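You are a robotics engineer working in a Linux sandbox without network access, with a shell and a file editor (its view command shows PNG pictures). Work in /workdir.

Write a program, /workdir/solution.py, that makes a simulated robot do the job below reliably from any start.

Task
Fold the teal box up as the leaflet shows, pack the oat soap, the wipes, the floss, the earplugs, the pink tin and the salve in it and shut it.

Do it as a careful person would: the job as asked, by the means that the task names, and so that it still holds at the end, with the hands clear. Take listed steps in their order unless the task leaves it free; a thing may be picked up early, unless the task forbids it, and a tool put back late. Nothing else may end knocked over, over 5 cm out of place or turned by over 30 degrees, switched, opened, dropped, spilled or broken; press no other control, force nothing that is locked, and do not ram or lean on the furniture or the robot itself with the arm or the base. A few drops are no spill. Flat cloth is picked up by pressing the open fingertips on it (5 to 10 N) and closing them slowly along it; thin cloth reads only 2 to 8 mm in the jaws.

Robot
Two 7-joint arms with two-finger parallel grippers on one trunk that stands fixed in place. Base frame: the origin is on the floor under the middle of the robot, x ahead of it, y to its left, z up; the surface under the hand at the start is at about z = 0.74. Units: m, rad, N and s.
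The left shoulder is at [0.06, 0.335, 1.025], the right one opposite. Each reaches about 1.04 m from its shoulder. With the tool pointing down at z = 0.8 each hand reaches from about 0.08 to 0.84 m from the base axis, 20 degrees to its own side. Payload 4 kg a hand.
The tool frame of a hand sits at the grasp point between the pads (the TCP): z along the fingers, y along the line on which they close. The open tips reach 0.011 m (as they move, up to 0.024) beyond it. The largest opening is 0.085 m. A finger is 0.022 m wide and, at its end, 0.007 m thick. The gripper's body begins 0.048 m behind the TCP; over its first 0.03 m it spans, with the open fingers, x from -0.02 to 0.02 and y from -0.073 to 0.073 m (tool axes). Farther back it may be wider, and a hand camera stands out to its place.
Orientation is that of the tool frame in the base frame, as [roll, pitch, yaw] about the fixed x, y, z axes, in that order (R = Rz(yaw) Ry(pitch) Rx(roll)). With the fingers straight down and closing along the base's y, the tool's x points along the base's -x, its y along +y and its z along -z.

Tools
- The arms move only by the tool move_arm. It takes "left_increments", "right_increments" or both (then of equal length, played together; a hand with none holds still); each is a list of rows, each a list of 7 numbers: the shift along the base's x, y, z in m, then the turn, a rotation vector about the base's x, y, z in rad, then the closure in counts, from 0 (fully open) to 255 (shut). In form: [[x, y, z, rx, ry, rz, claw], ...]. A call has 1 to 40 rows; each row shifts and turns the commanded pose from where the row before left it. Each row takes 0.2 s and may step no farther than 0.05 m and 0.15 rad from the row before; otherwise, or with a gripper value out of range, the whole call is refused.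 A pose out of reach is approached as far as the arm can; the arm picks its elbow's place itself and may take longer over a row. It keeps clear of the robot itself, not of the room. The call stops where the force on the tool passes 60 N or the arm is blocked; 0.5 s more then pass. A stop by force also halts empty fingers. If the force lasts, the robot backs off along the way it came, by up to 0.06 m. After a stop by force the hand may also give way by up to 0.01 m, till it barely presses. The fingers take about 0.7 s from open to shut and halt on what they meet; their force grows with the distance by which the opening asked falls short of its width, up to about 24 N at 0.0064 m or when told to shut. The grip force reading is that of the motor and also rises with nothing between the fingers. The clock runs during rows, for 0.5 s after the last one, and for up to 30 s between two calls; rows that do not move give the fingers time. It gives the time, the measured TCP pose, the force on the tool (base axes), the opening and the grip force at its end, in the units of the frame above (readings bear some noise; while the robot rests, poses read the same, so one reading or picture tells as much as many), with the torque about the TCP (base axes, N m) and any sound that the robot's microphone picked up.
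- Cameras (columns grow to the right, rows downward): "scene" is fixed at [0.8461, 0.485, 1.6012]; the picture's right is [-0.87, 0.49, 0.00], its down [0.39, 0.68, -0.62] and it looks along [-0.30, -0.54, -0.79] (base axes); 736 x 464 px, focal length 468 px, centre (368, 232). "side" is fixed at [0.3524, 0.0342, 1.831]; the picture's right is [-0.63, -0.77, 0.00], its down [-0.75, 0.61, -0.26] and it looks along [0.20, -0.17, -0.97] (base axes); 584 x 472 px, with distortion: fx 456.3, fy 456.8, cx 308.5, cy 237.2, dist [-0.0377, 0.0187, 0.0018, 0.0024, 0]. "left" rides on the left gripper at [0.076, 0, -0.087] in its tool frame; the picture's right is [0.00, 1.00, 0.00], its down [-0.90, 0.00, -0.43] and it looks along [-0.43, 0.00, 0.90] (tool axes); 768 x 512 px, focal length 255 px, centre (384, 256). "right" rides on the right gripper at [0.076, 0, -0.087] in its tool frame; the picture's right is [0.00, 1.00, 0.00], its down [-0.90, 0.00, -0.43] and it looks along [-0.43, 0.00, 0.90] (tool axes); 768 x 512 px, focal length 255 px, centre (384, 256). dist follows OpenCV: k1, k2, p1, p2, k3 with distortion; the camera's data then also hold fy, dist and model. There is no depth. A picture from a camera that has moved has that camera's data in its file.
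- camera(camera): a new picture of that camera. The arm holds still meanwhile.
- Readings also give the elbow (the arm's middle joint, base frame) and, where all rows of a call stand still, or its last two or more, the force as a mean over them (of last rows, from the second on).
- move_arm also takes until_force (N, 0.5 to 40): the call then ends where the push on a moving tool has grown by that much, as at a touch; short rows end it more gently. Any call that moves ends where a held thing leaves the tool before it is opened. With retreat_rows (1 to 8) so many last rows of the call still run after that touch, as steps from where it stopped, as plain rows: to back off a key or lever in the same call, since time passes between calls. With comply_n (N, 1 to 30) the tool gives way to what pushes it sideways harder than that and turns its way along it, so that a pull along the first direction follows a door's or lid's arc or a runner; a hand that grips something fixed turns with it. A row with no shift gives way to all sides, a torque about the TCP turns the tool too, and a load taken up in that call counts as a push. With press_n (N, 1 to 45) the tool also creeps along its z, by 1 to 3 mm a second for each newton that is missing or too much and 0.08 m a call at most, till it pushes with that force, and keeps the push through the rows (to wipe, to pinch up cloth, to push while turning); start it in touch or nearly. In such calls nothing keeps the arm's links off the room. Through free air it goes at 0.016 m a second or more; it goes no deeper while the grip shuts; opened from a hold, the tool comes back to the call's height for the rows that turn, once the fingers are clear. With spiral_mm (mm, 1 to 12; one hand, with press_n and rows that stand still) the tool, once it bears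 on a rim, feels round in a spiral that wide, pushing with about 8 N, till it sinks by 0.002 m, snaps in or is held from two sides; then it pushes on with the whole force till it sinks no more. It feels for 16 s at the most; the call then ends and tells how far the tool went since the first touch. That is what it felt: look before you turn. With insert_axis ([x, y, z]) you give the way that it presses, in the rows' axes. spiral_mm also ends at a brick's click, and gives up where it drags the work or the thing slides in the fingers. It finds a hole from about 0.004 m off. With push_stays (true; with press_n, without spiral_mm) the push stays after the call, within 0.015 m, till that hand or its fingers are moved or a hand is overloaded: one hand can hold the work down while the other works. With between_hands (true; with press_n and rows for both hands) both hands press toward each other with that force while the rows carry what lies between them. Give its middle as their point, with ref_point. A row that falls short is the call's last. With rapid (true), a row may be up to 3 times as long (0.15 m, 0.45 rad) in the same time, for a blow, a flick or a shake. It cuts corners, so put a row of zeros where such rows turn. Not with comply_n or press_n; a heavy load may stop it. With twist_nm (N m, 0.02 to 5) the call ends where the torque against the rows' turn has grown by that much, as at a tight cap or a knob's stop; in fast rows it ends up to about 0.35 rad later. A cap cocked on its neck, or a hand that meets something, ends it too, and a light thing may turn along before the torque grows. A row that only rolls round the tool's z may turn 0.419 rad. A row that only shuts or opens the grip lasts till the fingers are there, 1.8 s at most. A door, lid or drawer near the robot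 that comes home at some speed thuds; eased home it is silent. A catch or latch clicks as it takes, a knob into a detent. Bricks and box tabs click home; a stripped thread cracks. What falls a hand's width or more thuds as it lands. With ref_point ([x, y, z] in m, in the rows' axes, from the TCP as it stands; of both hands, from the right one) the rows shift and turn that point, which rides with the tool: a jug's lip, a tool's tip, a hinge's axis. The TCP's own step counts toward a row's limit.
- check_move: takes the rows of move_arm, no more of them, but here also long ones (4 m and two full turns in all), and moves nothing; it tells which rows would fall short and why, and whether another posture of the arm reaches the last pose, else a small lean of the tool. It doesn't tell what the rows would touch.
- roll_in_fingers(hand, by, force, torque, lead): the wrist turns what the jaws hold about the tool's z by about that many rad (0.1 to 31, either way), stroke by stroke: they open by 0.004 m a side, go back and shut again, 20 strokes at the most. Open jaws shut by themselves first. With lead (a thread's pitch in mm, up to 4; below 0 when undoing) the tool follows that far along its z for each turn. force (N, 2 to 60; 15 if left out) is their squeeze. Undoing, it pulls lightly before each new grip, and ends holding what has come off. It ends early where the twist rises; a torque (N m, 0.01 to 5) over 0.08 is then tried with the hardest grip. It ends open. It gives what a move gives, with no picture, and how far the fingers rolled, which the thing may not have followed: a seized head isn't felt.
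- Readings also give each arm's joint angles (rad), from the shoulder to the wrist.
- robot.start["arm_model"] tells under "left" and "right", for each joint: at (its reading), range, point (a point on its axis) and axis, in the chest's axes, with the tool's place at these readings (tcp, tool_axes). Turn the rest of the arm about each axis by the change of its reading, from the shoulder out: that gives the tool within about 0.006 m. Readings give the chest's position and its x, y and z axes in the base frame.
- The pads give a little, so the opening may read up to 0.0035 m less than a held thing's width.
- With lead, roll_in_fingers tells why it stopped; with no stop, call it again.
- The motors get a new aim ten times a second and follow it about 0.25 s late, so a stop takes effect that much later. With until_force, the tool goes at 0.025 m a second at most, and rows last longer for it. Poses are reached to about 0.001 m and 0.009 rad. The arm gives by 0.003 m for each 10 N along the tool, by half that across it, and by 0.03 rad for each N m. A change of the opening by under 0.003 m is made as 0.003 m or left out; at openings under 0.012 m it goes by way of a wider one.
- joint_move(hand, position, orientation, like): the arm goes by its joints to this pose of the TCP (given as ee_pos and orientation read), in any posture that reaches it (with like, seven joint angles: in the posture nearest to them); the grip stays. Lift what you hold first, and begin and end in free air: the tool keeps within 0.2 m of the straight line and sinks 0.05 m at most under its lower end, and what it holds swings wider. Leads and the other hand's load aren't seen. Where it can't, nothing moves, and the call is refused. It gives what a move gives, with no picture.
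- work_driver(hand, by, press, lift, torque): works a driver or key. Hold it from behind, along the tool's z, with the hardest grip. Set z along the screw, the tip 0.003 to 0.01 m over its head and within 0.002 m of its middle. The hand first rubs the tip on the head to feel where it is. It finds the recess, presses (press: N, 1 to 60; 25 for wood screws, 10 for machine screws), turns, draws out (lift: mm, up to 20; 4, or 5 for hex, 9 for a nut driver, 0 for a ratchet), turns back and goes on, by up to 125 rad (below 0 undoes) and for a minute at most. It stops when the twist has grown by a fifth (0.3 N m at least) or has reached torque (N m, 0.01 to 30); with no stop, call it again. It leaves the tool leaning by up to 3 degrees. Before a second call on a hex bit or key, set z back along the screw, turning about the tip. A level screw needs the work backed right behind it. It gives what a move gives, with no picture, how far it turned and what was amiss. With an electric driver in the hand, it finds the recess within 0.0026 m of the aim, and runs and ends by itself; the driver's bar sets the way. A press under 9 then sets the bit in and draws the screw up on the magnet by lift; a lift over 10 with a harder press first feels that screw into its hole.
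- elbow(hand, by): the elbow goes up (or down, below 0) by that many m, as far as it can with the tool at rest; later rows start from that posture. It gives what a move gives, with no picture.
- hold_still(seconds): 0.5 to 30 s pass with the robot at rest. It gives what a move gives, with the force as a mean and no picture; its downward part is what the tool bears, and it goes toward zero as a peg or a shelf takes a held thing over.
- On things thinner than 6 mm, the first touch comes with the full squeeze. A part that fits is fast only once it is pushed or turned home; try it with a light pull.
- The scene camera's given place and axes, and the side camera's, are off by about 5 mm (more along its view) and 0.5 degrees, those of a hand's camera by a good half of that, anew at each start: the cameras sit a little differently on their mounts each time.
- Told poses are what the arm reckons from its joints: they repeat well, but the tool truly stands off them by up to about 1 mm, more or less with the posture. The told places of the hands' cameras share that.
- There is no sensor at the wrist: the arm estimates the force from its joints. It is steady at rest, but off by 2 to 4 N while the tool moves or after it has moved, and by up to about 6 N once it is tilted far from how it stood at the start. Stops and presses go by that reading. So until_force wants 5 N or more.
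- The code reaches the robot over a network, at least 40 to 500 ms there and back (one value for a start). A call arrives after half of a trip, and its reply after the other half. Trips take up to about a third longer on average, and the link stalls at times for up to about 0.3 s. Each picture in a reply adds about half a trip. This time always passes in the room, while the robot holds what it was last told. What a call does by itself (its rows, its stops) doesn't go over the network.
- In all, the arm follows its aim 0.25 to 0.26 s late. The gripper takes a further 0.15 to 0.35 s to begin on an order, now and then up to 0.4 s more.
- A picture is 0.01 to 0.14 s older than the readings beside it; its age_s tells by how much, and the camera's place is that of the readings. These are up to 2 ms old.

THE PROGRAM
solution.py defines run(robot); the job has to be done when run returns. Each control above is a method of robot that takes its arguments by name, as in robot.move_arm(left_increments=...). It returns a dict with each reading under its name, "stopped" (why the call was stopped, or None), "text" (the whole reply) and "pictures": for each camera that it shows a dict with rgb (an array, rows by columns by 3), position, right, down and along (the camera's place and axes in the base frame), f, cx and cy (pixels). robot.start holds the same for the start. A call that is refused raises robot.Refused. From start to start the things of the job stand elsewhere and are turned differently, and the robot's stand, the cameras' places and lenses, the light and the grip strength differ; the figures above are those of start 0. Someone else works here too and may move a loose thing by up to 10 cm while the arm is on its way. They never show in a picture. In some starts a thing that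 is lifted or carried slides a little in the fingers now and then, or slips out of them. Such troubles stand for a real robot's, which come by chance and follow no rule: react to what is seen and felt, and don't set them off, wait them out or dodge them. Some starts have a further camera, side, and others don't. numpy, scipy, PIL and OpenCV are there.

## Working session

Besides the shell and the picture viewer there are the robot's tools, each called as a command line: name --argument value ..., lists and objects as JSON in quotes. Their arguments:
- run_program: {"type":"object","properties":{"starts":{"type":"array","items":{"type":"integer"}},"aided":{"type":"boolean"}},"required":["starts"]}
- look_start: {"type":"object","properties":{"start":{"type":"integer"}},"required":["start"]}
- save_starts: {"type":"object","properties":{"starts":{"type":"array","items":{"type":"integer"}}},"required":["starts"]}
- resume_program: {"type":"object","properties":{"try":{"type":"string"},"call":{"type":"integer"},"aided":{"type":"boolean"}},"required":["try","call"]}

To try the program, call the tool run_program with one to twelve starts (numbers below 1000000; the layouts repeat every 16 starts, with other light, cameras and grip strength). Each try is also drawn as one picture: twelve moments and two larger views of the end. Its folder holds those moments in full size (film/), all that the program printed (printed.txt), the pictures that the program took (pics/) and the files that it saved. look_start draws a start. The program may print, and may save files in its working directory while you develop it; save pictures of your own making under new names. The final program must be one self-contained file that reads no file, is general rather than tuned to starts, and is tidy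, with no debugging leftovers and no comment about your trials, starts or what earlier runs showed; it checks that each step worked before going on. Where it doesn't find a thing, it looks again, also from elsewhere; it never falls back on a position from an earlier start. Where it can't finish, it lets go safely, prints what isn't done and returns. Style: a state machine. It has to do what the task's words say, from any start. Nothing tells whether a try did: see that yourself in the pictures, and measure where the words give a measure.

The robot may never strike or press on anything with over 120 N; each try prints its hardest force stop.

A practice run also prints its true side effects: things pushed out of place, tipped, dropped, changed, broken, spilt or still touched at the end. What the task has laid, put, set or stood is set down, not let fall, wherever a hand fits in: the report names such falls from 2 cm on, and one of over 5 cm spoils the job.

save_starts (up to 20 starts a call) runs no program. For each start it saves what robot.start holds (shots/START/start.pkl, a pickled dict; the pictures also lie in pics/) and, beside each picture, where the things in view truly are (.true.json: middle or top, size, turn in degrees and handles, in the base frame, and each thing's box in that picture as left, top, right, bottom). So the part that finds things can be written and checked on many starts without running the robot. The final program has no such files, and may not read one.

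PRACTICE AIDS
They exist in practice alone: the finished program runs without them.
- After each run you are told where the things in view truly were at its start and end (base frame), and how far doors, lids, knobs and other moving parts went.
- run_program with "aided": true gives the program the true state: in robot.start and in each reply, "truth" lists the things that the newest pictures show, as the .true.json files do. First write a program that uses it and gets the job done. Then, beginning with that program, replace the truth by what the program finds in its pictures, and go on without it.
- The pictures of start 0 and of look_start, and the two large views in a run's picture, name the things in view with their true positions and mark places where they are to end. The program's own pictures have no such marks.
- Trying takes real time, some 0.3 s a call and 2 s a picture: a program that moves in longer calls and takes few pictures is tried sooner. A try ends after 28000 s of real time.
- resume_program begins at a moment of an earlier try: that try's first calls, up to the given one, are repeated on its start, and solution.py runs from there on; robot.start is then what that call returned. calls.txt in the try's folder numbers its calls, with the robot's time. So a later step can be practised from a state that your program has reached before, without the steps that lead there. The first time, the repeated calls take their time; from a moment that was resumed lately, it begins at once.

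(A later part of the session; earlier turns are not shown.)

```bash
cd /workdir && cat src/a_head.py src/b_motion.py src/c_blank.py
```

```text
"""Folds a postal box from its flat blank, packs six small things in it and shuts it."""
from collections import Counter
from dataclasses import dataclass, replace
from itertools import product

import cv2
import numpy as np
from scipy.ndimage import minimum_filter1d
from scipy.optimize import least_squares
from scipy.spatial import cKDTree
from scipy.spatial.transform import Rotation

UP = np.array([0.0, 0.0, 1.0])
HANDS = ("left", "right")


class Trouble(Exception):
    """A step could not be done."""


class Lost(Trouble):
    """The box was not found where it was looked for."""


class Missing(Trouble):
    """A thing was not found where it was looked for."""


def cos(degrees):
    return np.cos(np.radians(degrees))


def sin(degrees):
    return np.sin(np.radians(degrees))


def unit(vector):
    return np.asarray(vector, float) / np.linalg.norm(vector)


# ---------------------------------------------------------------- motion

MAX_GAP = 0.085
FINGER_HALF_WIDTH, FINGER_THICKNESS = 0.011, 0.004
SHOULDERS = {"left": (0.06, 0.335, 1.025), "right": (0.06, -0.335, 1.025)}
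WRIST_OFFSET, WRIST_REACH = 0.3095, 0.725
ELBOW_UP = {"left": [-0.05, 0.4, -0.3, 1.4, 0.1, 1.3, -0.3], "right": [0.05, 0.4, 0.3, 1.4, -0.1, 1.3, 0.3]}


@dataclass(frozen=True)
class Frame:
    """A frame on the table top. Its y lies to the left of its x (mirror 1) or to the right (mirror -1)."""
    origin: np.ndarray
    yaw: float
    mirror: int

    @property
    def axes(self):
        c, s = cos(self.yaw), sin(self.yaw)
        return np.array([[c, -s * self.mirror, 0], [s, c * self.mirror, 0], [0, 0, 1]])

    def to_base(self, points):
        return self.origin + np.asarray(points, float) @ self.axes.T

    def from_base(self, points):
        return (np.asarray(points, float) - self.origin) @ self.axes


@dataclass(frozen=True)
class Grip:
    """A hand's pose in a Frame whose x points to the robot.

    x, y: the middle between the fingertips; z: the height of their lowest corner.
    spin: the hand's turn in degrees; its camera is on the robot's side at 0 and on the other hand's at 90.
    lean_x, lean_y: how far the top of the hand leans toward x and y, in degrees.
    push_x, push_y, push_z: the force that the fingers are to exert there.
    """
    x: float
    y: float
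    z: float
    spin: float = 180.0
    lean_x: float = 0.0
    lean_y: float = 0.0
    gap: float = 0.0
    push_x: float = 0.0
    push_y: float = 0.0
    push_z: float = 0.0

    @property
    def push(self):
        return np.array([self.push_x, self.push_y, self.push_z])

    def pushing(self, x=0.0, y=0.0, z=0.0):
        return replace(self, push_x=x, push_y=y, push_z=z)

    def but(self, **changes):
        return replace(self, **changes)

    def moved(self, x=0.0, y=0.0, z=0.0):
        return replace(self, x=self.x + x, y=self.y + y, z=self.z + z)


def tip_reach(gap):
    """How far the fingertips reach beyond the tool's centre at this opening."""
    link = 0.0571
    return 0.011 + link * (np.sqrt(1 - (gap / 2 / link - 0.103) ** 2) - 0.7673)


def tool_pose(hand, frame, grip):
    """The tool's place and rotation matrix for a Grip."""
    turn = grip.spin if hand == "left" else -grip.spin
    flat = Rotation.from_euler("z", frame.yaw + turn, degrees=True) * Rotation.from_euler("x", np.pi)
    lean = frame.axes @ np.radians([grip.lean_x, grip.lean_y, 0])
    axes = (Rotation.from_rotvec(np.cross(UP, lean)) * flat).as_matrix()
    corner = abs(axes[2, 0]) * FINGER_HALF_WIDTH + abs(axes[2, 1]) * (grip.gap / 2 + FINGER_THICKNESS)
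    tips = frame.to_base([grip.x, grip.y, grip.z + corner])
    return tips - axes[:, 2] * tip_reach(grip.gap), axes


def within_reach(hand, frame, grip):
    place, axes = tool_pose(hand, frame, grip)
    return np.linalg.norm(place - WRIST_OFFSET * axes[:, 2] - SHOULDERS[hand]) < WRIST_REACH


class Arms:
    """Keeps the commanded pose of both hands and turns paths of Grips into rows."""

    def __init__(self, robot):
        self.robot = robot
        self.reading = robot.start
        self.aim = {hand: self.pose(hand) for hand in HANDS}
        self.gap = {hand: min(self.opening(hand), MAX_GAP) for hand in HANDS}
        self.push = {hand: np.zeros(3) for hand in HANDS}
        self.sag = {hand: np.zeros(3) for hand in HANDS}
        self.model = robot.start["arm_model"]
        self.mounts = {hand: np.zeros(6) for hand in HANDS}
        self.clicks = 0

    def pose(self, hand):
        turn = Rotation.from_euler("xyz", self.reading[hand + "_orientation"])
        return np.array(self.reading[hand + "_ee_pos"]), turn.as_matrix()

    def opening(self, hand):
        return self.reading[hand + "_finger_gap"]

    def force(self, hand):
        return np.array(self.reading[hand + "_wrist_force"])

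    def lag(self, hand):
        """How far the tool stands off the place where it is meant to be."""
        return self.pose(hand)[0] - self.aim[hand][0] + self.sag[hand]

    def compliance(self, hand):
        """The matrix by which the tool gives way to a force, in the arm's present posture."""
        model = self.model[hand]
        turn, shift, joints = np.eye(3), np.zeros(3), []
        for axis, point, angle in zip(model["axis"], model["point"],
                                      np.subtract(self.reading[hand + "_joint angles"], model["at"])):
            axis, point = turn @ unit(axis), turn @ point + shift
            joints.append((axis, point))
            step = Rotation.from_rotvec(axis * angle).as_matrix()
            turn, shift = step @ turn, step @ (shift - point) + point
        levers = np.array([np.cross(axis, turn @ model["tcp"] + shift - point) for axis, point in joints])
        along = self.pose(hand)[1][:, 2]
        return 1e-3 * levers.T @ levers + 2e-4 * np.eye(3) + 0.8e-4 * np.outer(along, along)

    def grip(self, hand, frame):
        """The commanded pose as a Grip in this frame."""
        place, axes = self.aim[hand]
        tilt = np.cross(UP, -axes[:, 2])
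        tilt *= np.arccos(np.clip(-axes[2, 2], -1, 1)) / max(np.linalg.norm(tilt), 1e-9)
        camera = Rotation.from_rotvec(-tilt).apply(axes[:, 0])
        turn = np.degrees(np.arctan2(camera[1], camera[0])) - frame.yaw
        spin = ((turn if hand == "left" else -turn) + 30) % 360 - 30
        lean = np.degrees(np.cross(tilt, UP) @ frame.axes)
        grip = Grip(0, 0, 0, spin, lean[0], lean[1], self.gap[hand], *self.push[hand] @ frame.axes)
        return grip.moved(*(place - self.sag[hand] - tool_pose(hand, frame, grip)[0]) @ frame.axes)

    def move(self, frame, paths, step=0.04, **options):
        """Plays paths ({hand: [Grip, ...]}) together, at most step metres a row. True if it ran through."""
        here = {hand: self.grip(hand, frame) for hand in paths}
        give = {hand: self.compliance(hand) for hand in paths}
        poses = {hand: [] for hand in paths}
        for index in range(max(map(len, paths.values()))):
            there = {hand: path[min(index, len(path) - 1)] for hand, path in paths.items()}
            ends = {hand: np.array([list(vars(g[hand]).values()) for g in (here, there)]) for hand in paths}
            count = 1
            for first, last in ends.values():
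                change = np.abs(last - first)
                angle = change[3] + np.hypot(change[4], change[5])
                count = max(count, np.linalg.norm(change[:3]) / step + np.linalg.norm(change[7:]) / 15, angle / 7.5)
            for share in np.linspace(0, 1, int(np.ceil(count)) + 1)[1:]:
                for hand, (first, last) in ends.items():
                    grip = Grip(*(first + share * (last - first)))
                    push = frame.axes @ grip.push
                    poses[hand].append((*tool_pose(hand, frame, grip), grip.gap, push, give[hand] @ push))
            here = there
        while any(poses.values()):
            if not self.send({hand: part[:40] for hand, part in poses.items()}, options):
                return False
            poses = {hand: part[40:] for hand, part in poses.items()}
        return True

    def send(self, poses, options):
        rows = {}
        for hand, part in poses.items():
            rows[hand + "_increments"] = []
            for place, axes, gap, push, sag in part:
                place = place + sag
                turn = Rotation.from_matrix(axes @ self.aim[hand][1].T).as_rotvec()
                closure = np.clip(255 * (1 - gap / MAX_GAP), 0, 255)
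                rows[hand + "_increments"].append([float(v) for v in (*(place - self.aim[hand][0]), *turn, closure)])
                self.aim[hand], self.gap[hand], self.push[hand], self.sag[hand] = (place, axes), gap, push, sag
        self.reading = self.robot.move_arm(**rows, **options)
        self.clicks += self.reading["text"].count("click")
        fell_short = bool(self.reading["stopped"]) or "out of reach" in self.reading["text"]
        if fell_short:
            for hand in HANDS if self.reading["stopped"] else poses:
                self.resume(hand)
        return not fell_short

    def resume(self, hand):
        """Takes the place where the hand stands as its commanded one."""
        self.aim[hand], self.push[hand], self.sag[hand] = self.pose(hand), np.zeros(3), np.zeros(3)

    def go(self, frame, paths, **options):
        if not self.move(frame, paths, **options):
            raise Trouble("a hand did not get where it was sent: " + (self.reading["stopped"] or "out of reach"))

    def unwind(self, hand, frame, grip):
        """Goes to a grip by the joints, into a posture in which the wrist can turn far both ways."""
        place, axes = tool_pose(hand, frame, grip)
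        self.reading = self.robot.joint_move(hand=hand, position=place.tolist(), like=ELBOW_UP[hand],
                                             orientation=Rotation.from_matrix(axes).as_euler("xyz").tolist())
        self.resume(hand)

    def view(self, hand):
        return View(self.robot.camera(camera=hand)["pictures"][hand], self.mounts[hand])

# ---------------------------------------------------------------- the box and the things

TABLE_Z = 0.74

# The blank in its own frame: the origin in the middle of the box's floor, y toward the lid.
CARD = 0.003
SIDE_X, WALL_HEIGHT = 0.0914, 0.0532
EAR_Y = 0.0734
FRONT_Y, RIM_WIDTH, INNER_HEIGHT = -0.0768, 0.0069, 0.0521
BACK_Y, LID_Y, FLAP_Y = 0.0765, 0.1297, 0.2725
FLAP_LENGTH = 0.0448
WING_X, WING_LENGTH = 0.087, 0.0438
RIM_Y, RIM_Z = -0.0733, 0.0562

# The free edges of the flat blank's parts on its +x half; the card lies to the left of each line.
OUTLINE = {
    "front wall": [(0, -0.1886), (0.034, -0.1886), (0.035, -0.1916), (0.066, -0.1916), (0.067, -0.1886),
                   (0.086, -0.1886), (0.089, -0.1365)],
    "front ears": [(0.0948, -0.1333), (0.1326, -0.1333), (0.1425, -0.1136), (0.1425, -0.0742)],
    "sides": [(0.1446, -0.0742), (0.1446, 0.0742)],
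    "back ears": [(0.1425, 0.0742), (0.1425, 0.1136), (0.1326, 0.1333), (0.105, 0.1333)],
    "wings": [(0.1105, 0.1487), (0.1222, 0.1667), (0.1318, 0.1859), (0.1318, 0.2483), (0.088, 0.2654)],
    "lid flap": [(0.082, 0.2725), (0.07, 0.3173), (0, 0.3173)],
}
# The upper edges of the standing walls, as they show from above the box.
WALL_TOPS = [[(0, -0.0783), (0.085, -0.0783)], [(0.0899, -0.065), (0.0899, 0.065)]]


@dataclass(frozen=True)
class Thing:
    """A thing to pack: its size, its colours as View.tint gives them, and its place in the box."""
    name: str
    size: tuple
    round: bool
    colours: tuple
    slot: tuple

    @property
    def least_score(self):
        """What a sighting must score: most of the outline, and some colour if the thing has much of its own."""
        return 0.6 if len(self.colours) == 1 and not self.round else 0.8


THINGS = (
    Thing("oat soap", (0.056, 0.036, 0.020), False, ((-0.75, 0.14, -0.30),), (0.045, -0.021)),
    Thing("wipes", (0.052, 0.038, 0.018), False, ((-0.11, -0.20, 0.24), (-0.85, -0.33, 0.39)), (0.0, 0.029)),
    Thing("floss", (0.040, 0.034, 0.017), False, ((-0.18, -0.24, -0.23), (-0.9, -0.39, -0.14)), (0.053, 0.029)),
    Thing("earplugs", (0.044, 0.032, 0.020), False, ((-0.23, 0.27, -0.30), (-0.9, 0.44, -0.30)), (-0.012, -0.021)),
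    Thing("pink tin", (0.042, 0.042, 0.018), True, ((-0.2, 0.35, 0.18),), (-0.054, 0.029)),
    Thing("salve", (0.034, 0.034, 0.018), True, ((-0.35, 0.13, -0.9),), (-0.058, -0.021)),
)
TEAL = (-0.6, -0.69, 0.12)
OTHER_COLOURS = (TEAL, (-0.35, -0.35, 0.06), (-0.2, 0.0, 0.0), (-0.3, -0.03, 0.12), (-1.6, -0.03, 0.08))
```

```bash
cd /workdir && cat src/d_vision.py src/e_world.py
```

```text
# ---------------------------------------------------------------- vision

CLEAR_ROWS = 270
MOUNT_SPREAD = np.array([0.003] * 3 + [0.006] * 3)


class View:
    """A hand camera's picture. mount holds the shift and the turn by which that camera sits off its told place."""

    def __init__(self, picture, mount):
        self.mount = mount
        self.told_place = np.array(picture["position"])
        self.told_axes = np.array([picture[name] for name in ("right", "down", "along")]).T
        self.focal, self.centre = picture["f"], np.array([picture["cx"], picture["cy"]]) - 0.5
        rgb = cv2.GaussianBlur(picture["rgb"].astype(np.float32), (0, 0), 0.7)
        red, green, blue = np.log(rgb + 8).transpose(2, 0, 1)
        tint = np.dstack([(red + green + blue) / 3, red - green, blue - green])
        pale = tint[:CLEAR_ROWS].reshape(-1, 3)
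        pale = pale[np.argsort(np.hypot(pale[:, 1] - 0.05, pale[:, 2] + 0.2) - 0.3 * pale[:, 0])[:len(pale) // 5]]
        self.tint = tint - np.median(pale, axis=0)  # brightness, redness and blueness against the table's
        self.greenness = rgb[..., 1] - rgb[..., 0] * np.exp(-np.median(pale[:, 1]))
        self.teal = (np.hypot(self.tint[..., 1] - TEAL[1], self.tint[..., 2] - TEAL[2]) < 0.3).astype(np.float32)

    def camera(self, mount=None):
        mount = self.mount if mount is None else mount
        return self.told_place + self.told_axes @ mount[:3], self.told_axes @ Rotation.from_rotvec(mount[3:]).as_matrix()

    def pixels(self, points):
        place, axes = self.camera()
        seen = (points - place) @ axes
        return self.centre + self.focal * seen[..., :2] / np.maximum(seen[..., 2:], 1e-3)

    def bare_table(self, seeds):
        """1 on the smooth, table-coloured areas that hold many of the seed points, else 0."""
        slope = np.gradient(cv2.GaussianBlur(self.tint, (0, 0), 1.0) * (1, 2, 2), axis=(0, 1))
        slope, plain = np.linalg.norm(slope, axis=(0, 3)), np.hypot(self.tint[..., 1], self.tint[..., 2]) < 0.12
        smooth = plain & (slope < max(0.016, 2.5 * np.median(slope[:CLEAR_ROWS][plain[:CLEAR_ROWS]])))
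        smooth = cv2.morphologyEx(smooth.astype(np.uint8), cv2.MORPH_OPEN, np.ones((5, 5)))
        areas = cv2.connectedComponents(smooth, connectivity=4)[1].astype(np.float32)
        met = self.sample(areas, seeds[None])
        names, counts = np.unique(met[met > 0], return_counts=True)
        return np.isin(areas, names[counts > 0.15 * counts.sum()]).astype(np.float32)

    def points(self, pixels, height, mount=None):
        """Where the rays of these pixels meet a level plane."""
        place, axes = self.camera(mount)
        rays = np.column_stack([(pixels - self.centre) / self.focal, np.ones(len(pixels))]) @ axes.T
        return place + rays * (height - place[2]) / rays[:, 2:]

    def sample(self, image, points):
        """An image's values at a grid of points; NaN where they are out of view or behind the open gripper."""
        pixels = self.pixels(points).astype(np.float32)
        column, row = pixels[..., 0], pixels[..., 1]
        values = cv2.remap(image, column, row, cv2.INTER_LINEAR, borderMode=cv2.BORDER_REPLICATE)
        aside = np.abs(column - self.centre[0])
        values[(row < 1) | (aside > self.centre[0] - 1) | (row > np.where(aside < 80, 400, CLEAR_ROWS + 15))] = np.nan
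        return values


def grid(centre, half, step, height):
    """Points of a level rectangle round a centre; x grows along its rows' first index, y along the second."""
    counts = np.ceil(np.broadcast_to(half, 2) / step).astype(int)
    x, y = np.meshgrid(*[c + step * np.arange(-n, n + 1) for c, n in zip(centre[:2], counts)], indexing="ij")
    return np.dstack([x, y, np.full_like(x, height)])


def turned(points, degrees):
    return np.asarray(points)[..., :2] @ np.array([[cos(degrees), sin(degrees)], [-sin(degrees), cos(degrees)]])


def best_place(points, margin, yaws, probes):
    """Slides a template over a grid. probes(yaw) lists its (map, offset) pairs, whose values are summed.

    Gives the best sum, its place and its yaw.
    """
    step = points[1, 0, 0] - points[0, 0, 0]
    border = int(np.ceil(margin / step))
    rows, columns = np.array(points.shape[:2]) - 2 * border
    best = (-np.inf, None, None)
    for yaw in yaws:
        total = np.zeros((rows, columns), np.float32)
        for image, offset in probes(yaw):
            row, column = border + np.round(offset / step).astype(int)
            total += image[row:row + rows, column:column + columns]
        row, column = np.unravel_index(total.argmax(), total.shape)
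        if total[row, column] > best[0]:
            best = (float(total[row, column]), points[row + border, column + border], yaw)
    return best


class Edges:
    """Level edges of the card, alike on both its halves, as points with outward normals."""

    def __init__(self, lines, height):
        points, normals = [], []
        for line in np.array([pair for line in lines for pair in zip(line, line[1:])]):
            length, way = np.linalg.norm(line[1] - line[0]), unit(line[1] - line[0])
            for along in np.arange(0.004, length - 0.003, 0.005):
                points.append(line[0] + along * way)
                normals.append((way[1], -way[0]))
        self.points = np.vstack([points, np.multiply(points, (-1, 1))])
        self.normals = np.vstack([normals, np.multiply(normals, (-1, 1))])
        self.height = TABLE_Z + height

    def search(self, views, centre, span, yaws):
        """The rough pose (x, y, yaw) at which these edges part teal from other colours best."""
        margin = np.linalg.norm(self.points, axis=1).max() + 0.01
        points = grid(centre, margin + np.asarray(span), 0.005, self.height)
        seen = np.array([view.sample(view.teal, points) - 0.5 for view in views])
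        inside = cv2.blur(np.nansum(seen, axis=0) / np.maximum(np.isfinite(seen).sum(axis=0), 1), (3, 3))
        inside = inside.astype(np.float32)
        sides = ((inside, self.points - 0.008 * self.normals), (-inside, self.points + 0.008 * self.normals))
        _, place, yaw = best_place(points, margin, yaws, lambda yaw: [
            (image, offset) for image, offsets in sides for offset in turned(offsets[::2], yaw)])
        return np.array([place[0], place[1], yaw])

    def trace(self, view, pose, reach):
        """Finds these edges in a view, within reach of where the pose puts them: their indices and pixels."""
        steps = np.linspace(-1.5 * reach, 1.5 * reach, 61)
        places, normals = pose[:2] + turned(self.points, pose[2]), turned(self.normals, pose[2])
        across = places[:, None] + normals[:, None] * steps[:, None]
        across = np.dstack([across, np.full(across.shape[:2], self.height)])
        greenness, teal = view.sample(view.greenness, across), view.sample(view.teal, across)
        found, offsets = [], []
        for index in np.flatnonzero(np.isfinite(greenness).all(axis=1)):
            fall = -np.gradient(greenness[index])
            peak = 10 + np.argmax(fall[10:-10])
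            if teal[index, :peak - 5].mean() > 0.5 > teal[index, peak + 6:].mean():
                weights = np.clip(fall - fall[peak] / 3, 0, None) * (np.abs(np.arange(61) - peak) <= 10)
                found.append(index)
                offsets.append(weights @ steps / weights.sum())
        found = np.array(found, int)
        hits = places[found] + normals[found] * np.array(offsets)[:, None]
        return found, view.pixels(np.column_stack([hits, np.full(len(hits), self.height)]))

    def misses(self, view, found, pixels, pose, mount=None):
        hits = view.points(pixels, self.height, mount)[:, :2]
        return np.sum((turned(hits - pose[:2], -pose[2]) - self.points[found]) * self.normals[found], axis=1)

    def fit(self, views, pose, mounts=()):
        """Refines a pose, and with it the given camera mounts. Gives the pose and the share of the edges seen there."""
        def mount_of(view, values):
            return next((values[3 + 6 * i:9 + 6 * i] for i, mount in enumerate(mounts) if mount is view.mount), None)

        for reach in (0.014, 0.007, 0.005):
            traces = [self.trace(view, pose, reach) for view in views]

            def residuals(values):
                misses = np.concatenate([self.misses(view, *trace, values[:3], mount_of(view, values))
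                                         for view, trace in zip(views, traces)]) / (reach / 6)
                return np.concatenate([0.3 * np.sign(misses) * np.sqrt(np.log1p(misses ** 2)),
                                       (values[:3] - pose) * (10, 10, 0.03),
                                       (values[3:].reshape(-1, 6) / MOUNT_SPREAD).ravel()])

            values = least_squares(residuals, np.concatenate([pose, *mounts]), x_scale="jac").x
            pose = values[:3]
            for mount, fitted in zip(mounts, values[3:].reshape(-1, 6)):
                mount[:] = fitted
        agreeing = {index for view, (found, pixels) in zip(views, traces)
                    for index in found[np.abs(self.misses(view, found, pixels, pose)) < 0.0025]}
        return pose, len(agreeing) / len(self.points)


def flat_edges(parts):
    return Edges([OUTLINE[part] for part in parts], CARD)


@dataclass(frozen=True)
class Sighting:
    """Where a thing lies: its middle, the way of its length, its length, width and height, and how sure that is."""
    place: np.ndarray
    yaw: float
    size: tuple
    score: float


def own_colour(tint, thing):
    """1 where a thing's colours are the nearest known ones, -1 for those of another thing, else 0."""
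    palette = [(colour, 0) for colour in OTHER_COLOURS]
    palette += [(colour, 1 if other is thing else -1) for other in THINGS for colour in other.colours]
    distances = [np.sum(((tint - colour) * (0.3, 1, 1)) ** 2, axis=2) for colour, _ in palette]
    return np.float32([value for _, value in palette])[np.argmin(np.nan_to_num(distances), axis=0)]


def fit_thing(view, thing, size, near, floor):
    """Fits the outline of a thing's top, and that of its foot where it shows, to the sharp edges near a place."""
    camera = view.camera()[0]
    foot = (camera - near)[:2] * size[2] / (camera[2] - floor)
    margin = np.hypot(*size[:2]) / 2 + np.linalg.norm(foot)
    points = grid(near, margin + 0.022, 0.001, floor + size[2])
    tint = view.sample(view.tint, points)
    colour = own_colour(tint, thing)
    slope_x, slope_y = np.nan_to_num(np.gradient(tint * (1, 2, 2), axis=(0, 1))) * np.linalg.norm(camera - near) / 0.2
    support = {}
    for angle in range(0, 180, 5):
        across, along = (np.linalg.norm(slope_x * cos(a) + slope_y * sin(a), axis=2) for a in (angle, angle + 90))
        support[angle] = np.tanh(np.clip(across - 1.5 * along, 0, None) / 0.06).astype(np.float32)

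    disc = thing.round and size[0] == size[1]
    if disc:
        normals = np.arange(0, 360, 10)
        outline = size[0] / 2 * np.column_stack([cos(normals), sin(normals)])
    else:
        normals = np.repeat((0, 90, 180, 270), 9)
        outline = np.vstack([turned([(1, t) for t in np.linspace(-0.88, 0.88, 9)], a) for a in (0, 90, 180, 270)])
        outline *= np.divide(size[:2], 2)

    def probes(yaw):
        for point, normal in zip(turned(outline, yaw), normals + yaw):
            edge = support[int(round(normal / 5)) * 5 % 180]
            shows = foot @ (cos(normal), sin(normal)) > 0.002
            yield from [(edge / 2, point), (edge / 2, point + foot)] if shows else [(edge, point)]
            yield from [(colour / 4, 0.8 * point), (colour / 4, 0.4 * point)]

    score, place, yaw = best_place(points, margin, [0] if disc else np.arange(0, 180, 3), probes)
    return Sighting(place - UP * size[2] / 2, yaw, size, score / len(outline))


def sight_thing(view, thing, near, span, floor=TABLE_Z, allowed=None, sizes=None):
    """The best sighting of a thing within span of a place, or None. allowed tells where it may lie."""
    points = grid(near, np.add(span, 0.02), 0.002, floor + thing.size[2])
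    colour = own_colour(view.sample(view.tint, points), thing)
    response = cv2.blur(colour, (19, 19)) - 1.5 * cv2.blur(np.maximum(colour, 0), (49, 49))
    if allowed:
        response *= allowed(points)
    places = [np.array([near[0], near[1], floor + thing.size[2]])]
    for _ in range(3):
        row, column = np.unravel_index(response.argmax(), response.shape)
        if response[row, column] > 0.04:
            places.append(points[row, column])
        cv2.circle(response, (int(column), int(row)), 20, 0, -1)
    best = max((fit_thing(view, thing, size, place, floor) for place in places for size in sizes or [thing.size]),
               key=lambda sighting: sighting.score)
    return best if best.score > thing.least_score else None

# ---------------------------------------------------------------- what is known of the table and the box

ROOM = Frame(np.array([0.0, 0.0, TABLE_Z]), 180.0, 1)
LOOKING_HEIGHT = 0.22


def side_of_robot(hand):
    return 1 if hand == "left" else -1


def frame_of(pose):
    """The Frame of a box at this pose (x, y, yaw): x toward the robot, y toward the lid."""
    mirror = 1 if cos(pose[2]) < 0 else -1
    return Frame(np.array([pose[0], pose[1], TABLE_Z]), pose[2] + (0 if mirror > 0 else 180), mirror)


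class Table:
    """The table's bare part, its near edge, and how far back it is free of tall things like the leaflet."""
    STEP = 0.005

    def __init__(self, views, pose):
        self.points = grid((0.6, 0.0), (0.45, 0.75), self.STEP, TABLE_Z)
        self.x, self.y = self.points[:, 0, 0], self.points[0, :, 1]
        outline = flat_edges(OUTLINE)
        seeds = pose[:2] + turned(outline.points + 0.025 * outline.normals, pose[2])
        seeds = np.column_stack([seeds, np.full(len(seeds), TABLE_Z)])[seeds[:, 0] > pose[0] - 0.03]
        self.bare = np.any([view.sample(view.bare_table(seeds), self.points) > 0.5 for view in views], axis=0)
        self.near = np.percentile(self.x[self.bare.argmax(axis=0)][self.bare.any(axis=0)], 30)
        x, y = frame_of(pose).from_base(self.points).transpose(2, 0, 1)[:2]
        self.bare |= (np.abs(x) < 0.16) & (y > -0.205) & (y < 0.33) & (self.points[..., 0] > self.near)
        self.far = self.far_edge(self.bare, 15)

    def far_edge(self, bare, speck):
        """For each y, the x at which the big things behind the bare part begin; what is under speck cells is left out."""
        blocked = ~bare & (self.points[..., 0] > self.near + 0.15)
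        blocked = cv2.morphologyEx(blocked.astype(np.uint8), cv2.MORPH_OPEN, np.ones((speck, speck)))
        areas = cv2.connectedComponents(blocked)[1]
        behind = np.isin(areas, areas[-1][areas[-1] > 0])
        return minimum_filter1d(np.where(behind.any(axis=0), self.x[behind.argmax(axis=0)], self.x[-1]), 7)

    def take_off(self, sightings):
        """Counts the table under the things as bare."""
        for sighting in sightings:
            self.bare |= ((np.linalg.norm(self.points - sighting.place, axis=2) < 0.055)
                          & (self.points[..., 0] > self.near))
        self.far = self.far_edge(self.bare, 4)

    def depth_at(self, y):
        return np.interp(y, self.y, self.far)

    def holds(self, points):
        """Whether these points lie over the bare table or over small things on it."""
        top = cv2.morphologyEx(self.bare.astype(np.uint8), cv2.MORPH_CLOSE, np.ones((17, 17)))
        cells = np.round((points[..., :2] - self.points[0, 0, :2]) / self.STEP).astype(int)
        return top[np.clip(cells[..., 0], 0, len(self.x) - 1), np.clip(cells[..., 1], 0, len(self.y) - 1)]

    def roomy_places(self):
        """Places with bare table all round."""
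        closed = cv2.morphologyEx(self.bare.astype(np.uint8), cv2.MORPH_CLOSE, np.ones((3, 3)))
        return self.points[cv2.distanceTransform(closed, cv2.DIST_L2, 5) * self.STEP > 0.07]


class Box:
    """Keeps track of the box. One hand works on the side of its front wall, the other on the side of its lid."""

    def __init__(self, arms, pose):
        self.arms, self.pose = arms, pose
        self.front, self.back = HANDS[::self.frame.mirror]
        self.standing = False

    @property
    def frame(self):
        return frame_of(self.pose)

    def side_of(self, hand):
        return -1 if hand == self.front else 1

    def other(self, hand):
        return self.back if hand == self.front else self.front

    def grip(self, hand):
        return self.arms.grip(hand, self.frame)

    def force(self, hand):
        return self.arms.force(hand) @ self.frame.axes

    def move(self, paths, **options):
        self.arms.go(self.frame, paths, **options)

    def go(self, hand, *path, **options):
        self.move({hand: list(path)}, **options)

    def over(self, hand, grip, height=0.10):
        """The path that rises from where the hand is and ends above a grip."""
        here = self.grip(hand).pushing()
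        return [here, here.but(z=max(here.z, height)), grip.pushing().but(z=max(grip.z, height))]

    def lookout(self, hand):
        """A hand's place at its own end of the box, from which it sees the blank's whole width."""
        return Grip(0.046, 0.02 + self.side_of(hand) * 0.2, LOOKING_HEIGHT + 0.02, gap=MAX_GAP)

    def stand_by(self, *hands):
        self.move({hand: self.over(hand, self.lookout(hand), LOOKING_HEIGHT) for hand in hands})

    def track(self, edges, views, least):
        """Updates the pose from views of some edges. True if the box lay about where it was thought to."""
        pose, share = edges.fit(views, self.pose)
        if share < least:
            rough = edges.search(views, self.pose, 0.13, self.pose[2] + np.arange(-45, 46, 3))
            pose, share = edges.fit(views, rough)
        if share < least / 2:
            raise Lost("the box is not to be seen")
        shift, self.pose = np.linalg.norm((pose - self.pose) * (1, 1, 0.003)), pose
        return shift < 0.02 and share >= least

    def locate(self, parts):
        """Finds the box by the outline of parts that lie flat, with both hands at their lookouts."""
        for _ in range(3):
            self.stand_by(*HANDS)
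            views = {hand: self.arms.view(hand) for hand in HANDS}
            if self.track(flat_edges(parts), list(views.values()), 0.6):
                return views
        raise Lost("the box does not show clearly")

    def locate_walls(self, hand):
        """Finds the box by the tops of its walls, with one hand above it. Gives that hand's view."""
        above = Grip(0.046, 0, LOOKING_HEIGHT, gap=MAX_GAP)
        for _ in range(3):
            self.go(hand, *self.over(hand, above, LOOKING_HEIGHT))
            view = self.arms.view(hand)
            if self.track(Edges(WALL_TOPS, RIM_Z - 0.001), [view], 0.6):
                return view
        raise Lost("the box's walls do not show clearly")

    def covered(self, view, x, y):
        """Whether teal card still lies flat round this point of the blank."""
        points = self.frame.to_base(grid((x, y), 0.004, 0.002, CARD))
        return np.nansum(view.sample(view.teal, points)) > points[..., 0].size / 2
```

```bash
cd /workdir && cat src/f_fold.py
```

```text
# ---------------------------------------------------------------- folding

HOLDING_FORCE = 38
LID_PARTS = ("wings", "lid flap")


@dataclass(frozen=True)
class Crease:
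    """A point of a crease, the direction in which its flap lies when flat, and the flap's length."""
    x: float
    y: float
    out_x: int
    out_y: int
    length: float

    def finger(self, out, up):
        """The shut fingers, with their narrow side this far out from the crease and their tips this far up."""
        out += FINGER_HALF_WIDTH
        return Grip(self.x + self.out_x * out, self.y + self.out_y * out, up, 180 if self.out_x else 270)

    def way(self, angle):
        """The direction from the crease to the flap's edge."""
        return np.array([self.out_x * cos(angle), self.out_y * cos(angle), sin(angle)])

    def on_edge(self, angle, squeeze, lift):
        grip = self.finger(self.length * cos(angle), self.length * sin(angle))
        return grip.pushing(*(lift * self.way(angle + 90) - squeeze * self.way(angle)))

    def behind(self, angle, radius):
        """The fingertips against the flap's outer face."""
        return self.finger(radius * cos(angle) + CARD / 2 * sin(angle), radius * sin(angle) + CARD / 2 * (1 - cos(angle)))


def on_inner_wall(wall, rim, inner, along, off):
    """y and z of a point off the inner wall's outer face, given the angles of the three creases that carry it."""
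    lengths = np.array([WALL_HEIGHT, RIM_WIDTH, along, off])
    angles = np.cumsum([wall, rim, inner, -90])
    return np.array([FRONT_Y - lengths @ cos(angles), CARD / 2 + lengths @ sin(angles)])


def on_lid(wall, lid, along):
    """y and z of a point on the lid's outer face, given the angles of the two creases that carry it."""
    lengths = np.array([WALL_HEIGHT, along, CARD / 2])
    angles = np.cumsum([wall, lid, -90])
    return np.array([BACK_Y + lengths @ cos(angles), CARD / 2 + lengths @ sin(angles)])


def on_flap(wall, lid, flap, along):
    """y and z of a point on the lid flap's outer face, given the angles of the three creases that carry it."""
    lengths = np.array([WALL_HEIGHT, FLAP_Y - LID_Y, along, CARD / 2])
    angles = np.cumsum([wall, lid, flap, -90])
    return np.array([BACK_Y + lengths @ cos(angles), CARD / 2 + lengths @ sin(angles)])


def corner_at(y, z, lean):
    """The shut fingers, leaning along y, with the upper corner of their tips at this place."""
    return Grip(0, y + np.sign(lean) * FINGER_HALF_WIDTH * cos(lean),
                max(z - 2 * FINGER_HALF_WIDTH * abs(sin(lean)), 0.002), 270, lean_y=lean)


def outer_finger_at(y, z, lean, gap):
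    """The jaws open along y and leaning toward the front, with the tip of the finger on the lid's side here."""
    return Grip(0, y - gap / 2 * cos(lean), z - gap / 2 * sin(lean) - (gap / 2 + FINGER_THICKNESS) * abs(sin(lean)),
                lean_y=-lean, gap=gap)


class Folder(Box):
    """Folds the blank up and shuts the box. Creases spring back, so each flap is bent well past where it is to stay."""

    def hold(self, hand, y, spin=180, lean=30):
        """Presses the card on the table at its middle line, leaning away from the other hand."""
        grip = Grip(0, y, CARD, spin, lean_y=self.side_of(hand) * lean)
        self.go(hand, *self.over(hand, grip), grip.moved(z=0.003))
        self.go(hand, grip, grip.pushing(z=-HOLDING_FORCE))
        if self.force(hand)[2] < HOLDING_FORCE / 2:
            raise Trouble("the holding hand does not bear on the card")

    def look_again(self, hand, parts):
        """Makes sure, from a hand's lookout, that the box did not move while the other hand came to hold it."""
        view = self.arms.view(hand)
        pose, share = flat_edges(parts).fit([view], self.pose)
        if share < 0.2 or np.linalg.norm((pose - self.pose) * (1, 1, 0.003)) > 0.006:
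            raise Trouble("the box has moved")
        return view

    def fold_pair(self, hand, view, x, y, fold):
        """Folds a flap on each half of the blank, till no card is to be seen round (x, y) and (-x, y)."""
        for _ in range(3):
            left_to_do = [sign for sign in (1, -1) if self.covered(view, sign * x, y)]
            if not left_to_do:
                return
            for sign in left_to_do:
                fold(hand, sign)
            self.stand_by(hand)
            view = self.arms.view(hand)
        raise Trouble("a flap does not stay up")

    def raise_flap(self, hand, crease, angle, first_squeeze=16):
        """Lifts a flat flap by pressing on its cut edge and carrying that round the crease. True if it was felt."""
        holder = self.other(hand)
        holding = self.grip(holder)
        for extra in (0, 3, 6):
            squeeze = 16 + extra
            bracing = holding.pushing(crease.out_x * squeeze / 2, crease.out_y * squeeze / 2, -HOLDING_FORCE)
            beside = crease.finger(crease.length + 0.007, 0)
            self.go(hand, *self.over(hand, beside), beside.moved(z=0.008), beside.pushing(z=-2))
            start = [crease.on_edge(0, 0, -2), crease.on_edge(0, first_squeeze + extra, -2),
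                     crease.on_edge(5, first_squeeze + extra, 3)]
            arc = [crease.on_edge(a, squeeze, 3) for a in (10, 15, 20, 26, 33, 40)]
            self.move({hand: start + arc, holder: [holding, bracing]})
            carried = self.force(hand) @ crease.way(40) > 6
            if carried:
                self.go(hand, *[crease.on_edge(a, squeeze - 3, 3) for a in np.linspace(48, angle, int(angle / 12))])
            off = crease.finger((crease.length + 0.008) * cos(angle), (crease.length + 0.008) * sin(angle))
            self.move({hand: [off, crease.finger(crease.length + 0.015, off.z + 0.005)], holder: [holding]})
            if carried:
                return True
        return False

    def fold_over(self, hand, crease, angle, force):
        """Raises a flap, gets under it, presses it over to an angle and lets it spring back."""
        self.raise_flap(hand, crease, 65)
        length, radius = crease.length, crease.length - 0.012
        under = [crease.behind(a, length).moved(z=-0.012) for a in (28, 35, 45, 55, 65, 75, 90)]
        across = [crease.behind(a, radius).pushing(*3 * crease.way(a + 90)) for a in (100, 115, 130)]
        self.go(hand, crease.finger(length + 0.012, 0.008), *under, *across)
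        self.go(hand, crease.behind(angle, radius).pushing(*force * crease.way(angle + 90)), step=0.005)
        back = [crease.behind(a, radius + 0.004) for a in np.arange(angle - 18, 60, -20)]
        self.go(hand, *back, crease.finger(0.035, 0.035))

    def fold_side(self, hand, sign):
        self.fold_over(hand, Crease(sign * SIDE_X, -0.04, sign, 0, WALL_HEIGHT), 155, 23)

    def fold_wing(self, hand, sign):
        self.fold_over(hand, Crease(sign * WING_X, 0.235, sign, 0, WING_LENGTH), 176, 6)

    def fold_ear(self, hand, x_sign):
        """Sweeps an ear round its crease with the fingertips, low down so that the side wall keeps its slope."""
        y_sign = self.side_of(hand)

        def sweep(turn):
            x = SIDE_X + 0.006 - 0.044 * sin(turn) + (FINGER_HALF_WIDTH + CARD / 2) * cos(turn)
            y = EAR_Y + 0.044 * cos(turn) + (FINGER_THICKNESS + CARD / 2) * sin(turn)
            return Grip(x_sign * x, y_sign * y, 0.022, lean_y=y_sign * 25)

        outside = sweep(0).but(x=x_sign * 0.155, y=y_sign * 0.11)
        self.go(hand, *self.over(hand, outside), outside, outside)
        self.go(hand, *[sweep(turn) for turn in np.linspace(0, 168, 13)])
        self.go(hand, *[sweep(turn) for turn in np.linspace(168, 55, 5)], sweep(55).but(z=0.10))

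    def held_view(self, hand, y, parts):
        """Finds the box, has the other hand hold it at y, and gives this hand's view of it."""
        self.locate(parts)
        self.hold(self.other(hand), y)
        return self.look_again(hand, parts)

    def fold_sides(self):
        view = self.held_view(self.front, 0.02, ("front wall", *LID_PARTS))
        self.fold_pair(self.front, view, 0.14, 0.0, self.fold_side)

    def fold_ears(self):
        for hand in (self.back, self.front):
            view = self.held_view(hand, -0.02 * self.side_of(hand), ("front wall", *LID_PARTS))
            self.fold_pair(hand, view, 0.106, 0.108 * self.side_of(hand), self.fold_ear)

    def raise_front_wall(self):
        """Sets the creases of the inner wall and of the front wall, which then stand half open."""
        hand = self.front
        crease = Crease(0, FRONT_Y - WALL_HEIGHT - RIM_WIDTH, 0, -1, INNER_HEIGHT)
        if not self.raise_flap(hand, crease, 100, first_squeeze=9):
            raise Trouble("the inner wall slips off the fingers")

        def pushing(wall):
            return corner_at(*on_inner_wall(wall, 8, 57, 0.018, CARD / 2), -np.interp(wall, (30, 92), (30, 10)))

        outside = pushing(0).moved(y=-0.03)
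        self.go(hand, outside.moved(y=-0.02, z=0.08), outside.moved(y=-0.02, z=0.03), outside)
        self.go(hand, *[pushing(wall) for wall in np.linspace(0, 90, 13)])
        self.go(hand, pushing(75), pushing(60), pushing(45).moved(y=-0.01), pushing(45).moved(y=-0.03))

    def stand_sides_upright(self):
        """Pushes both sides up, then levers them upright by pressing on the back ears, and keeps them so."""
        for sign in (1, -1):
            crease = Crease(sign * SIDE_X, -0.04, sign, 0, WALL_HEIGHT)
            outside = crease.finger(0.03, 0.035)
            self.go(self.front, *self.over(self.front, outside, 0.11), outside, crease.finger(0, 0.035))
            self.go(self.front, outside, step=0.005)
        self.go(self.front, *self.over(self.front, Grip(0, -0.16, 0.11), 0.11))
        above = Grip(0, 0.078, 0.062, 270, gap=MAX_GAP)
        self.go(self.back, *self.over(self.back, above), above)
        for gap, z, force in ((MAX_GAP, 0.055, 0), (0.078, 0.05, 0), (0.07, 0.0455, 0), (0.07, 0.0455, 18)):
            self.go(self.back, above.but(gap=gap, z=z, push_z=-force), step=0.003)

    def roll_inner_wall(self):
        """Carries the inner wall over the ears with one finger, the other going down outside the front wall."""
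        def carrying(wall, rim, inner, gap, lean):
            y, z = on_inner_wall(wall, rim, inner, 0.034, 0.0035)
            grip = outer_finger_at(y - 0.002 * cos(lean), z - 0.002 * sin(lean), lean, gap)
            return grip.but(x=-0.025, lean_x=-8)

        rising = ((45, 3, 42, 0, 25), (60, 6, 50, 0, 15), (75, 9, 60, 0, 5), (85, 12, 68, 0.02, 0), (88, 15, 80, 0.04, 0))
        rolling = ((88, 20, 92, 0.045, 0), (88, 30, 100, 0.042, 0), (90, 30, 115, 0.036, 0))
        outside = carrying(*rising[0]).moved(y=-0.025)
        self.go(self.front, outside, outside)
        self.go(self.front, *[carrying(*stage) for stage in rising], step=0.01)
        self.go(self.front, *[carrying(*stage) for stage in rolling], step=0.005)
        self.go(self.front, Grip(-0.025, -0.066, 0.016, lean_x=-8, gap=0.028), step=0.005)

    def lock_inner_wall(self):
        """Pinches the doubled wall and draws it down while the other hand presses its rim, till the tabs click."""
        front, back = self.front, self.back
        pinch = Grip(-0.025, -0.0715, 0.013, lean_x=-8)
        drawn = pinch.but(y=RIM_Y, z=0.011)
        rim = Grip(0.06, RIM_Y, RIM_Z, 270, lean_x=15)
        clicks = self.arms.clicks
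        self.go(front, pinch, pinch, pinch, step=0.005)
        self.go(front, drawn.pushing(z=-18), drawn.pushing(z=-18), step=0.002)
        self.go(back, *self.over(back, rim.but(y=0.0), 0.085), rim.but(z=0.085), rim.but(z=0.068))
        self.go(back, rim.but(z=0.058, push_z=-8), step=0.003)
        for _ in range(3):
            self.go(back, rim.pushing(z=-25), rim.pushing(z=-45), step=0.003)
            self.go(front, drawn.pushing(z=-35), step=0.002)
            self.go(front, drawn)
            self.go(front, drawn.but(gap=0.03), drawn.but(gap=0.03))
            if self.arms.clicks > clicks:
                break
            self.go(back, rim.pushing(z=-30), step=0.003)
            self.go(front, pinch.but(gap=0.03), pinch, pinch, pinch)
        self.go(front, drawn.but(gap=0.03))
        self.go(back, rim.moved(z=0.004), rim.but(z=0.10))
        self.go(front, drawn.but(gap=0.03, z=0.10))

    def fold_front_wall(self):
        view = self.held_view(self.front, 0.02, LID_PARTS)
        if self.covered(view, 0, -0.183):
            self.raise_front_wall()
        self.stand_sides_upright()
        self.roll_inner_wall()
        self.lock_inner_wall()
        if self.covered(self.locate(LID_PARTS)[self.front], 0, -0.09):
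            raise Trouble("the front wall's tabs do not hold")

    def fold_lid_flaps(self):
        try:
            view = self.held_view(self.back, 0.18, LID_PARTS)
        except Lost:
            self.locate_walls(self.front)
            self.hold(self.front, 0.18)
            view = self.arms.view(self.back)
        self.fold_pair(self.back, view, 0.124, 0.215, self.fold_wing)
        if not self.raise_flap(self.back, Crease(0, FLAP_Y, 0, 1, FLAP_LENGTH), 100):
            raise Trouble("the lid's flap slips off the fingers")

    def raise_back_wall(self):
        """Sets the back wall's crease by pushing on the lid's flap. The lid then leans back, off the table."""
        def pushing(wall):
            return corner_at(*on_flap(wall, min(wall / 2, 11), 56, 0.018), np.interp(wall, (20, 70), (30, 15)))

        self.stand_by(self.back)
        self.locate_walls(self.front)
        self.hold(self.front, 0.01, spin=270, lean=20)
        outside = pushing(0).moved(y=0.03)
        self.go(self.back, *self.over(self.back, outside, LOOKING_HEIGHT), outside.moved(z=0.03), outside)
        self.go(self.back, *[pushing(wall) for wall in (0, 3, 6, 10, 15, 20, 26, 33, 40, 48, 56, 64, 72, 80, 86)])
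        self.go(self.back, *[pushing(wall) for wall in (75, 60, 45, 35)], pushing(35).moved(y=0.04))
        self.stand_by(*HANDS)
        self.standing = True
        if self.covered(self.arms.view(self.back), 0, 0.26):
            raise Trouble("the back wall does not stay up")

    def lower_lid(self):
        """Pushes the back wall up and the lid nearly down, while the front hand holds the box by its rim."""
        def pushing(wall, lid):
            along = np.interp(wall + lid, (45, 105, 140, 155), (0.072, 0.080, 0.081, 0.078))
            return corner_at(*on_lid(wall, lid, along), np.interp(wall + lid, (45, 105), (58, 38)))

        rim = corner_at(RIM_Y - 0.005 + 0.006 * cos(40), RIM_Z + 0.006 * sin(40), -40)
        self.go(self.front, *self.over(self.front, rim.moved(y=-0.005)), rim.moved(y=-0.005, z=0.006))
        self.go(self.front, rim, rim.pushing(0, 7, -24), step=0.004)
        outside = pushing(38, 5).moved(y=0.02, z=-0.01)
        self.go(self.back, *self.over(self.back, outside.moved(y=0.11), LOOKING_HEIGHT),
                outside.moved(y=0.11, z=0.05), outside.moved(y=0.08), outside)
        self.go(self.back, *[pushing(*a) for a in ((38, 5), (48, 8), (58, 11), (68, 13), (78, 15), (88, 17))])
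        self.go(self.back, *[pushing(90, lid) for lid in (24, 31, 38, 45, 52, 59, 65)])
        self.go(self.front, rim, rim.moved(y=-0.004), rim.moved(y=-0.01), step=0.002)

    def tuck_flap(self):
        """Bends the lid's flap between the open jaws, tucks it in behind the front wall and presses the lid home."""
        front, back = self.front, self.back

        def astride(lid, flap):
            on_top, outside = on_lid(90, lid, FLAP_Y - LID_Y - 0.024), on_flap(90, lid, flap, 0.024)
            lean = np.degrees(np.arctan2(*(on_top - outside)[::-1]))
            return outer_finger_at(*on_top, lean, np.linalg.norm(on_top - outside))

        def on_top(lid, lean):
            return outer_finger_at(*on_lid(90, lid, FLAP_Y - LID_Y - 0.024), lean, 0.03)

        first = astride(65, 51)
        self.go(front, self.grip(front).moved(y=-0.04, z=0.02), Grip(0, -0.14, 0.13, lean_y=-15, gap=first.gap),
                first.moved(z=0.025), first)
        self.go(front, astride(67, 53), step=0.01)
        stop, pushing = corner_at(BACK_Y + CARD / 2, 0.046, 15), self.grip(back)
        self.go(back, pushing.moved(y=0.01, z=0.015), pushing.but(y=0.11, z=0.09), stop.moved(y=0.025, z=0.02),
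                stop.moved(y=0.02), stop)
        bending = ((66, 64), (65, 75), (64, 86), (64, 96), (64, 105), (65, 112))
        self.move({front: [astride(*a) for a in bending], back: [stop.pushing(y=-n) for n in (1, 2, 3, 4)]}, step=0.01)
        self.go(front, astride(69, 112), astride(74, 110), astride(79, 102), step=0.005)
        self.move({front: [on_top(79, 20), on_top(80, 8), on_top(82, -3)], back: [stop]}, step=0.005)
        shut = on_top(90, -3)
        self.go(front, shut, shut.pushing(z=-8), step=0.004)
        self.move({front: [shut, shut.but(z=0.12)], back: [stop.moved(y=0.02), stop.moved(y=0.03, z=0.1)]})

    def shut(self):
        self.stand_by(self.back)
        self.locate_walls(self.front)
        self.lower_lid()
        self.tuck_flap()
        self.stand_by(*HANDS)
```

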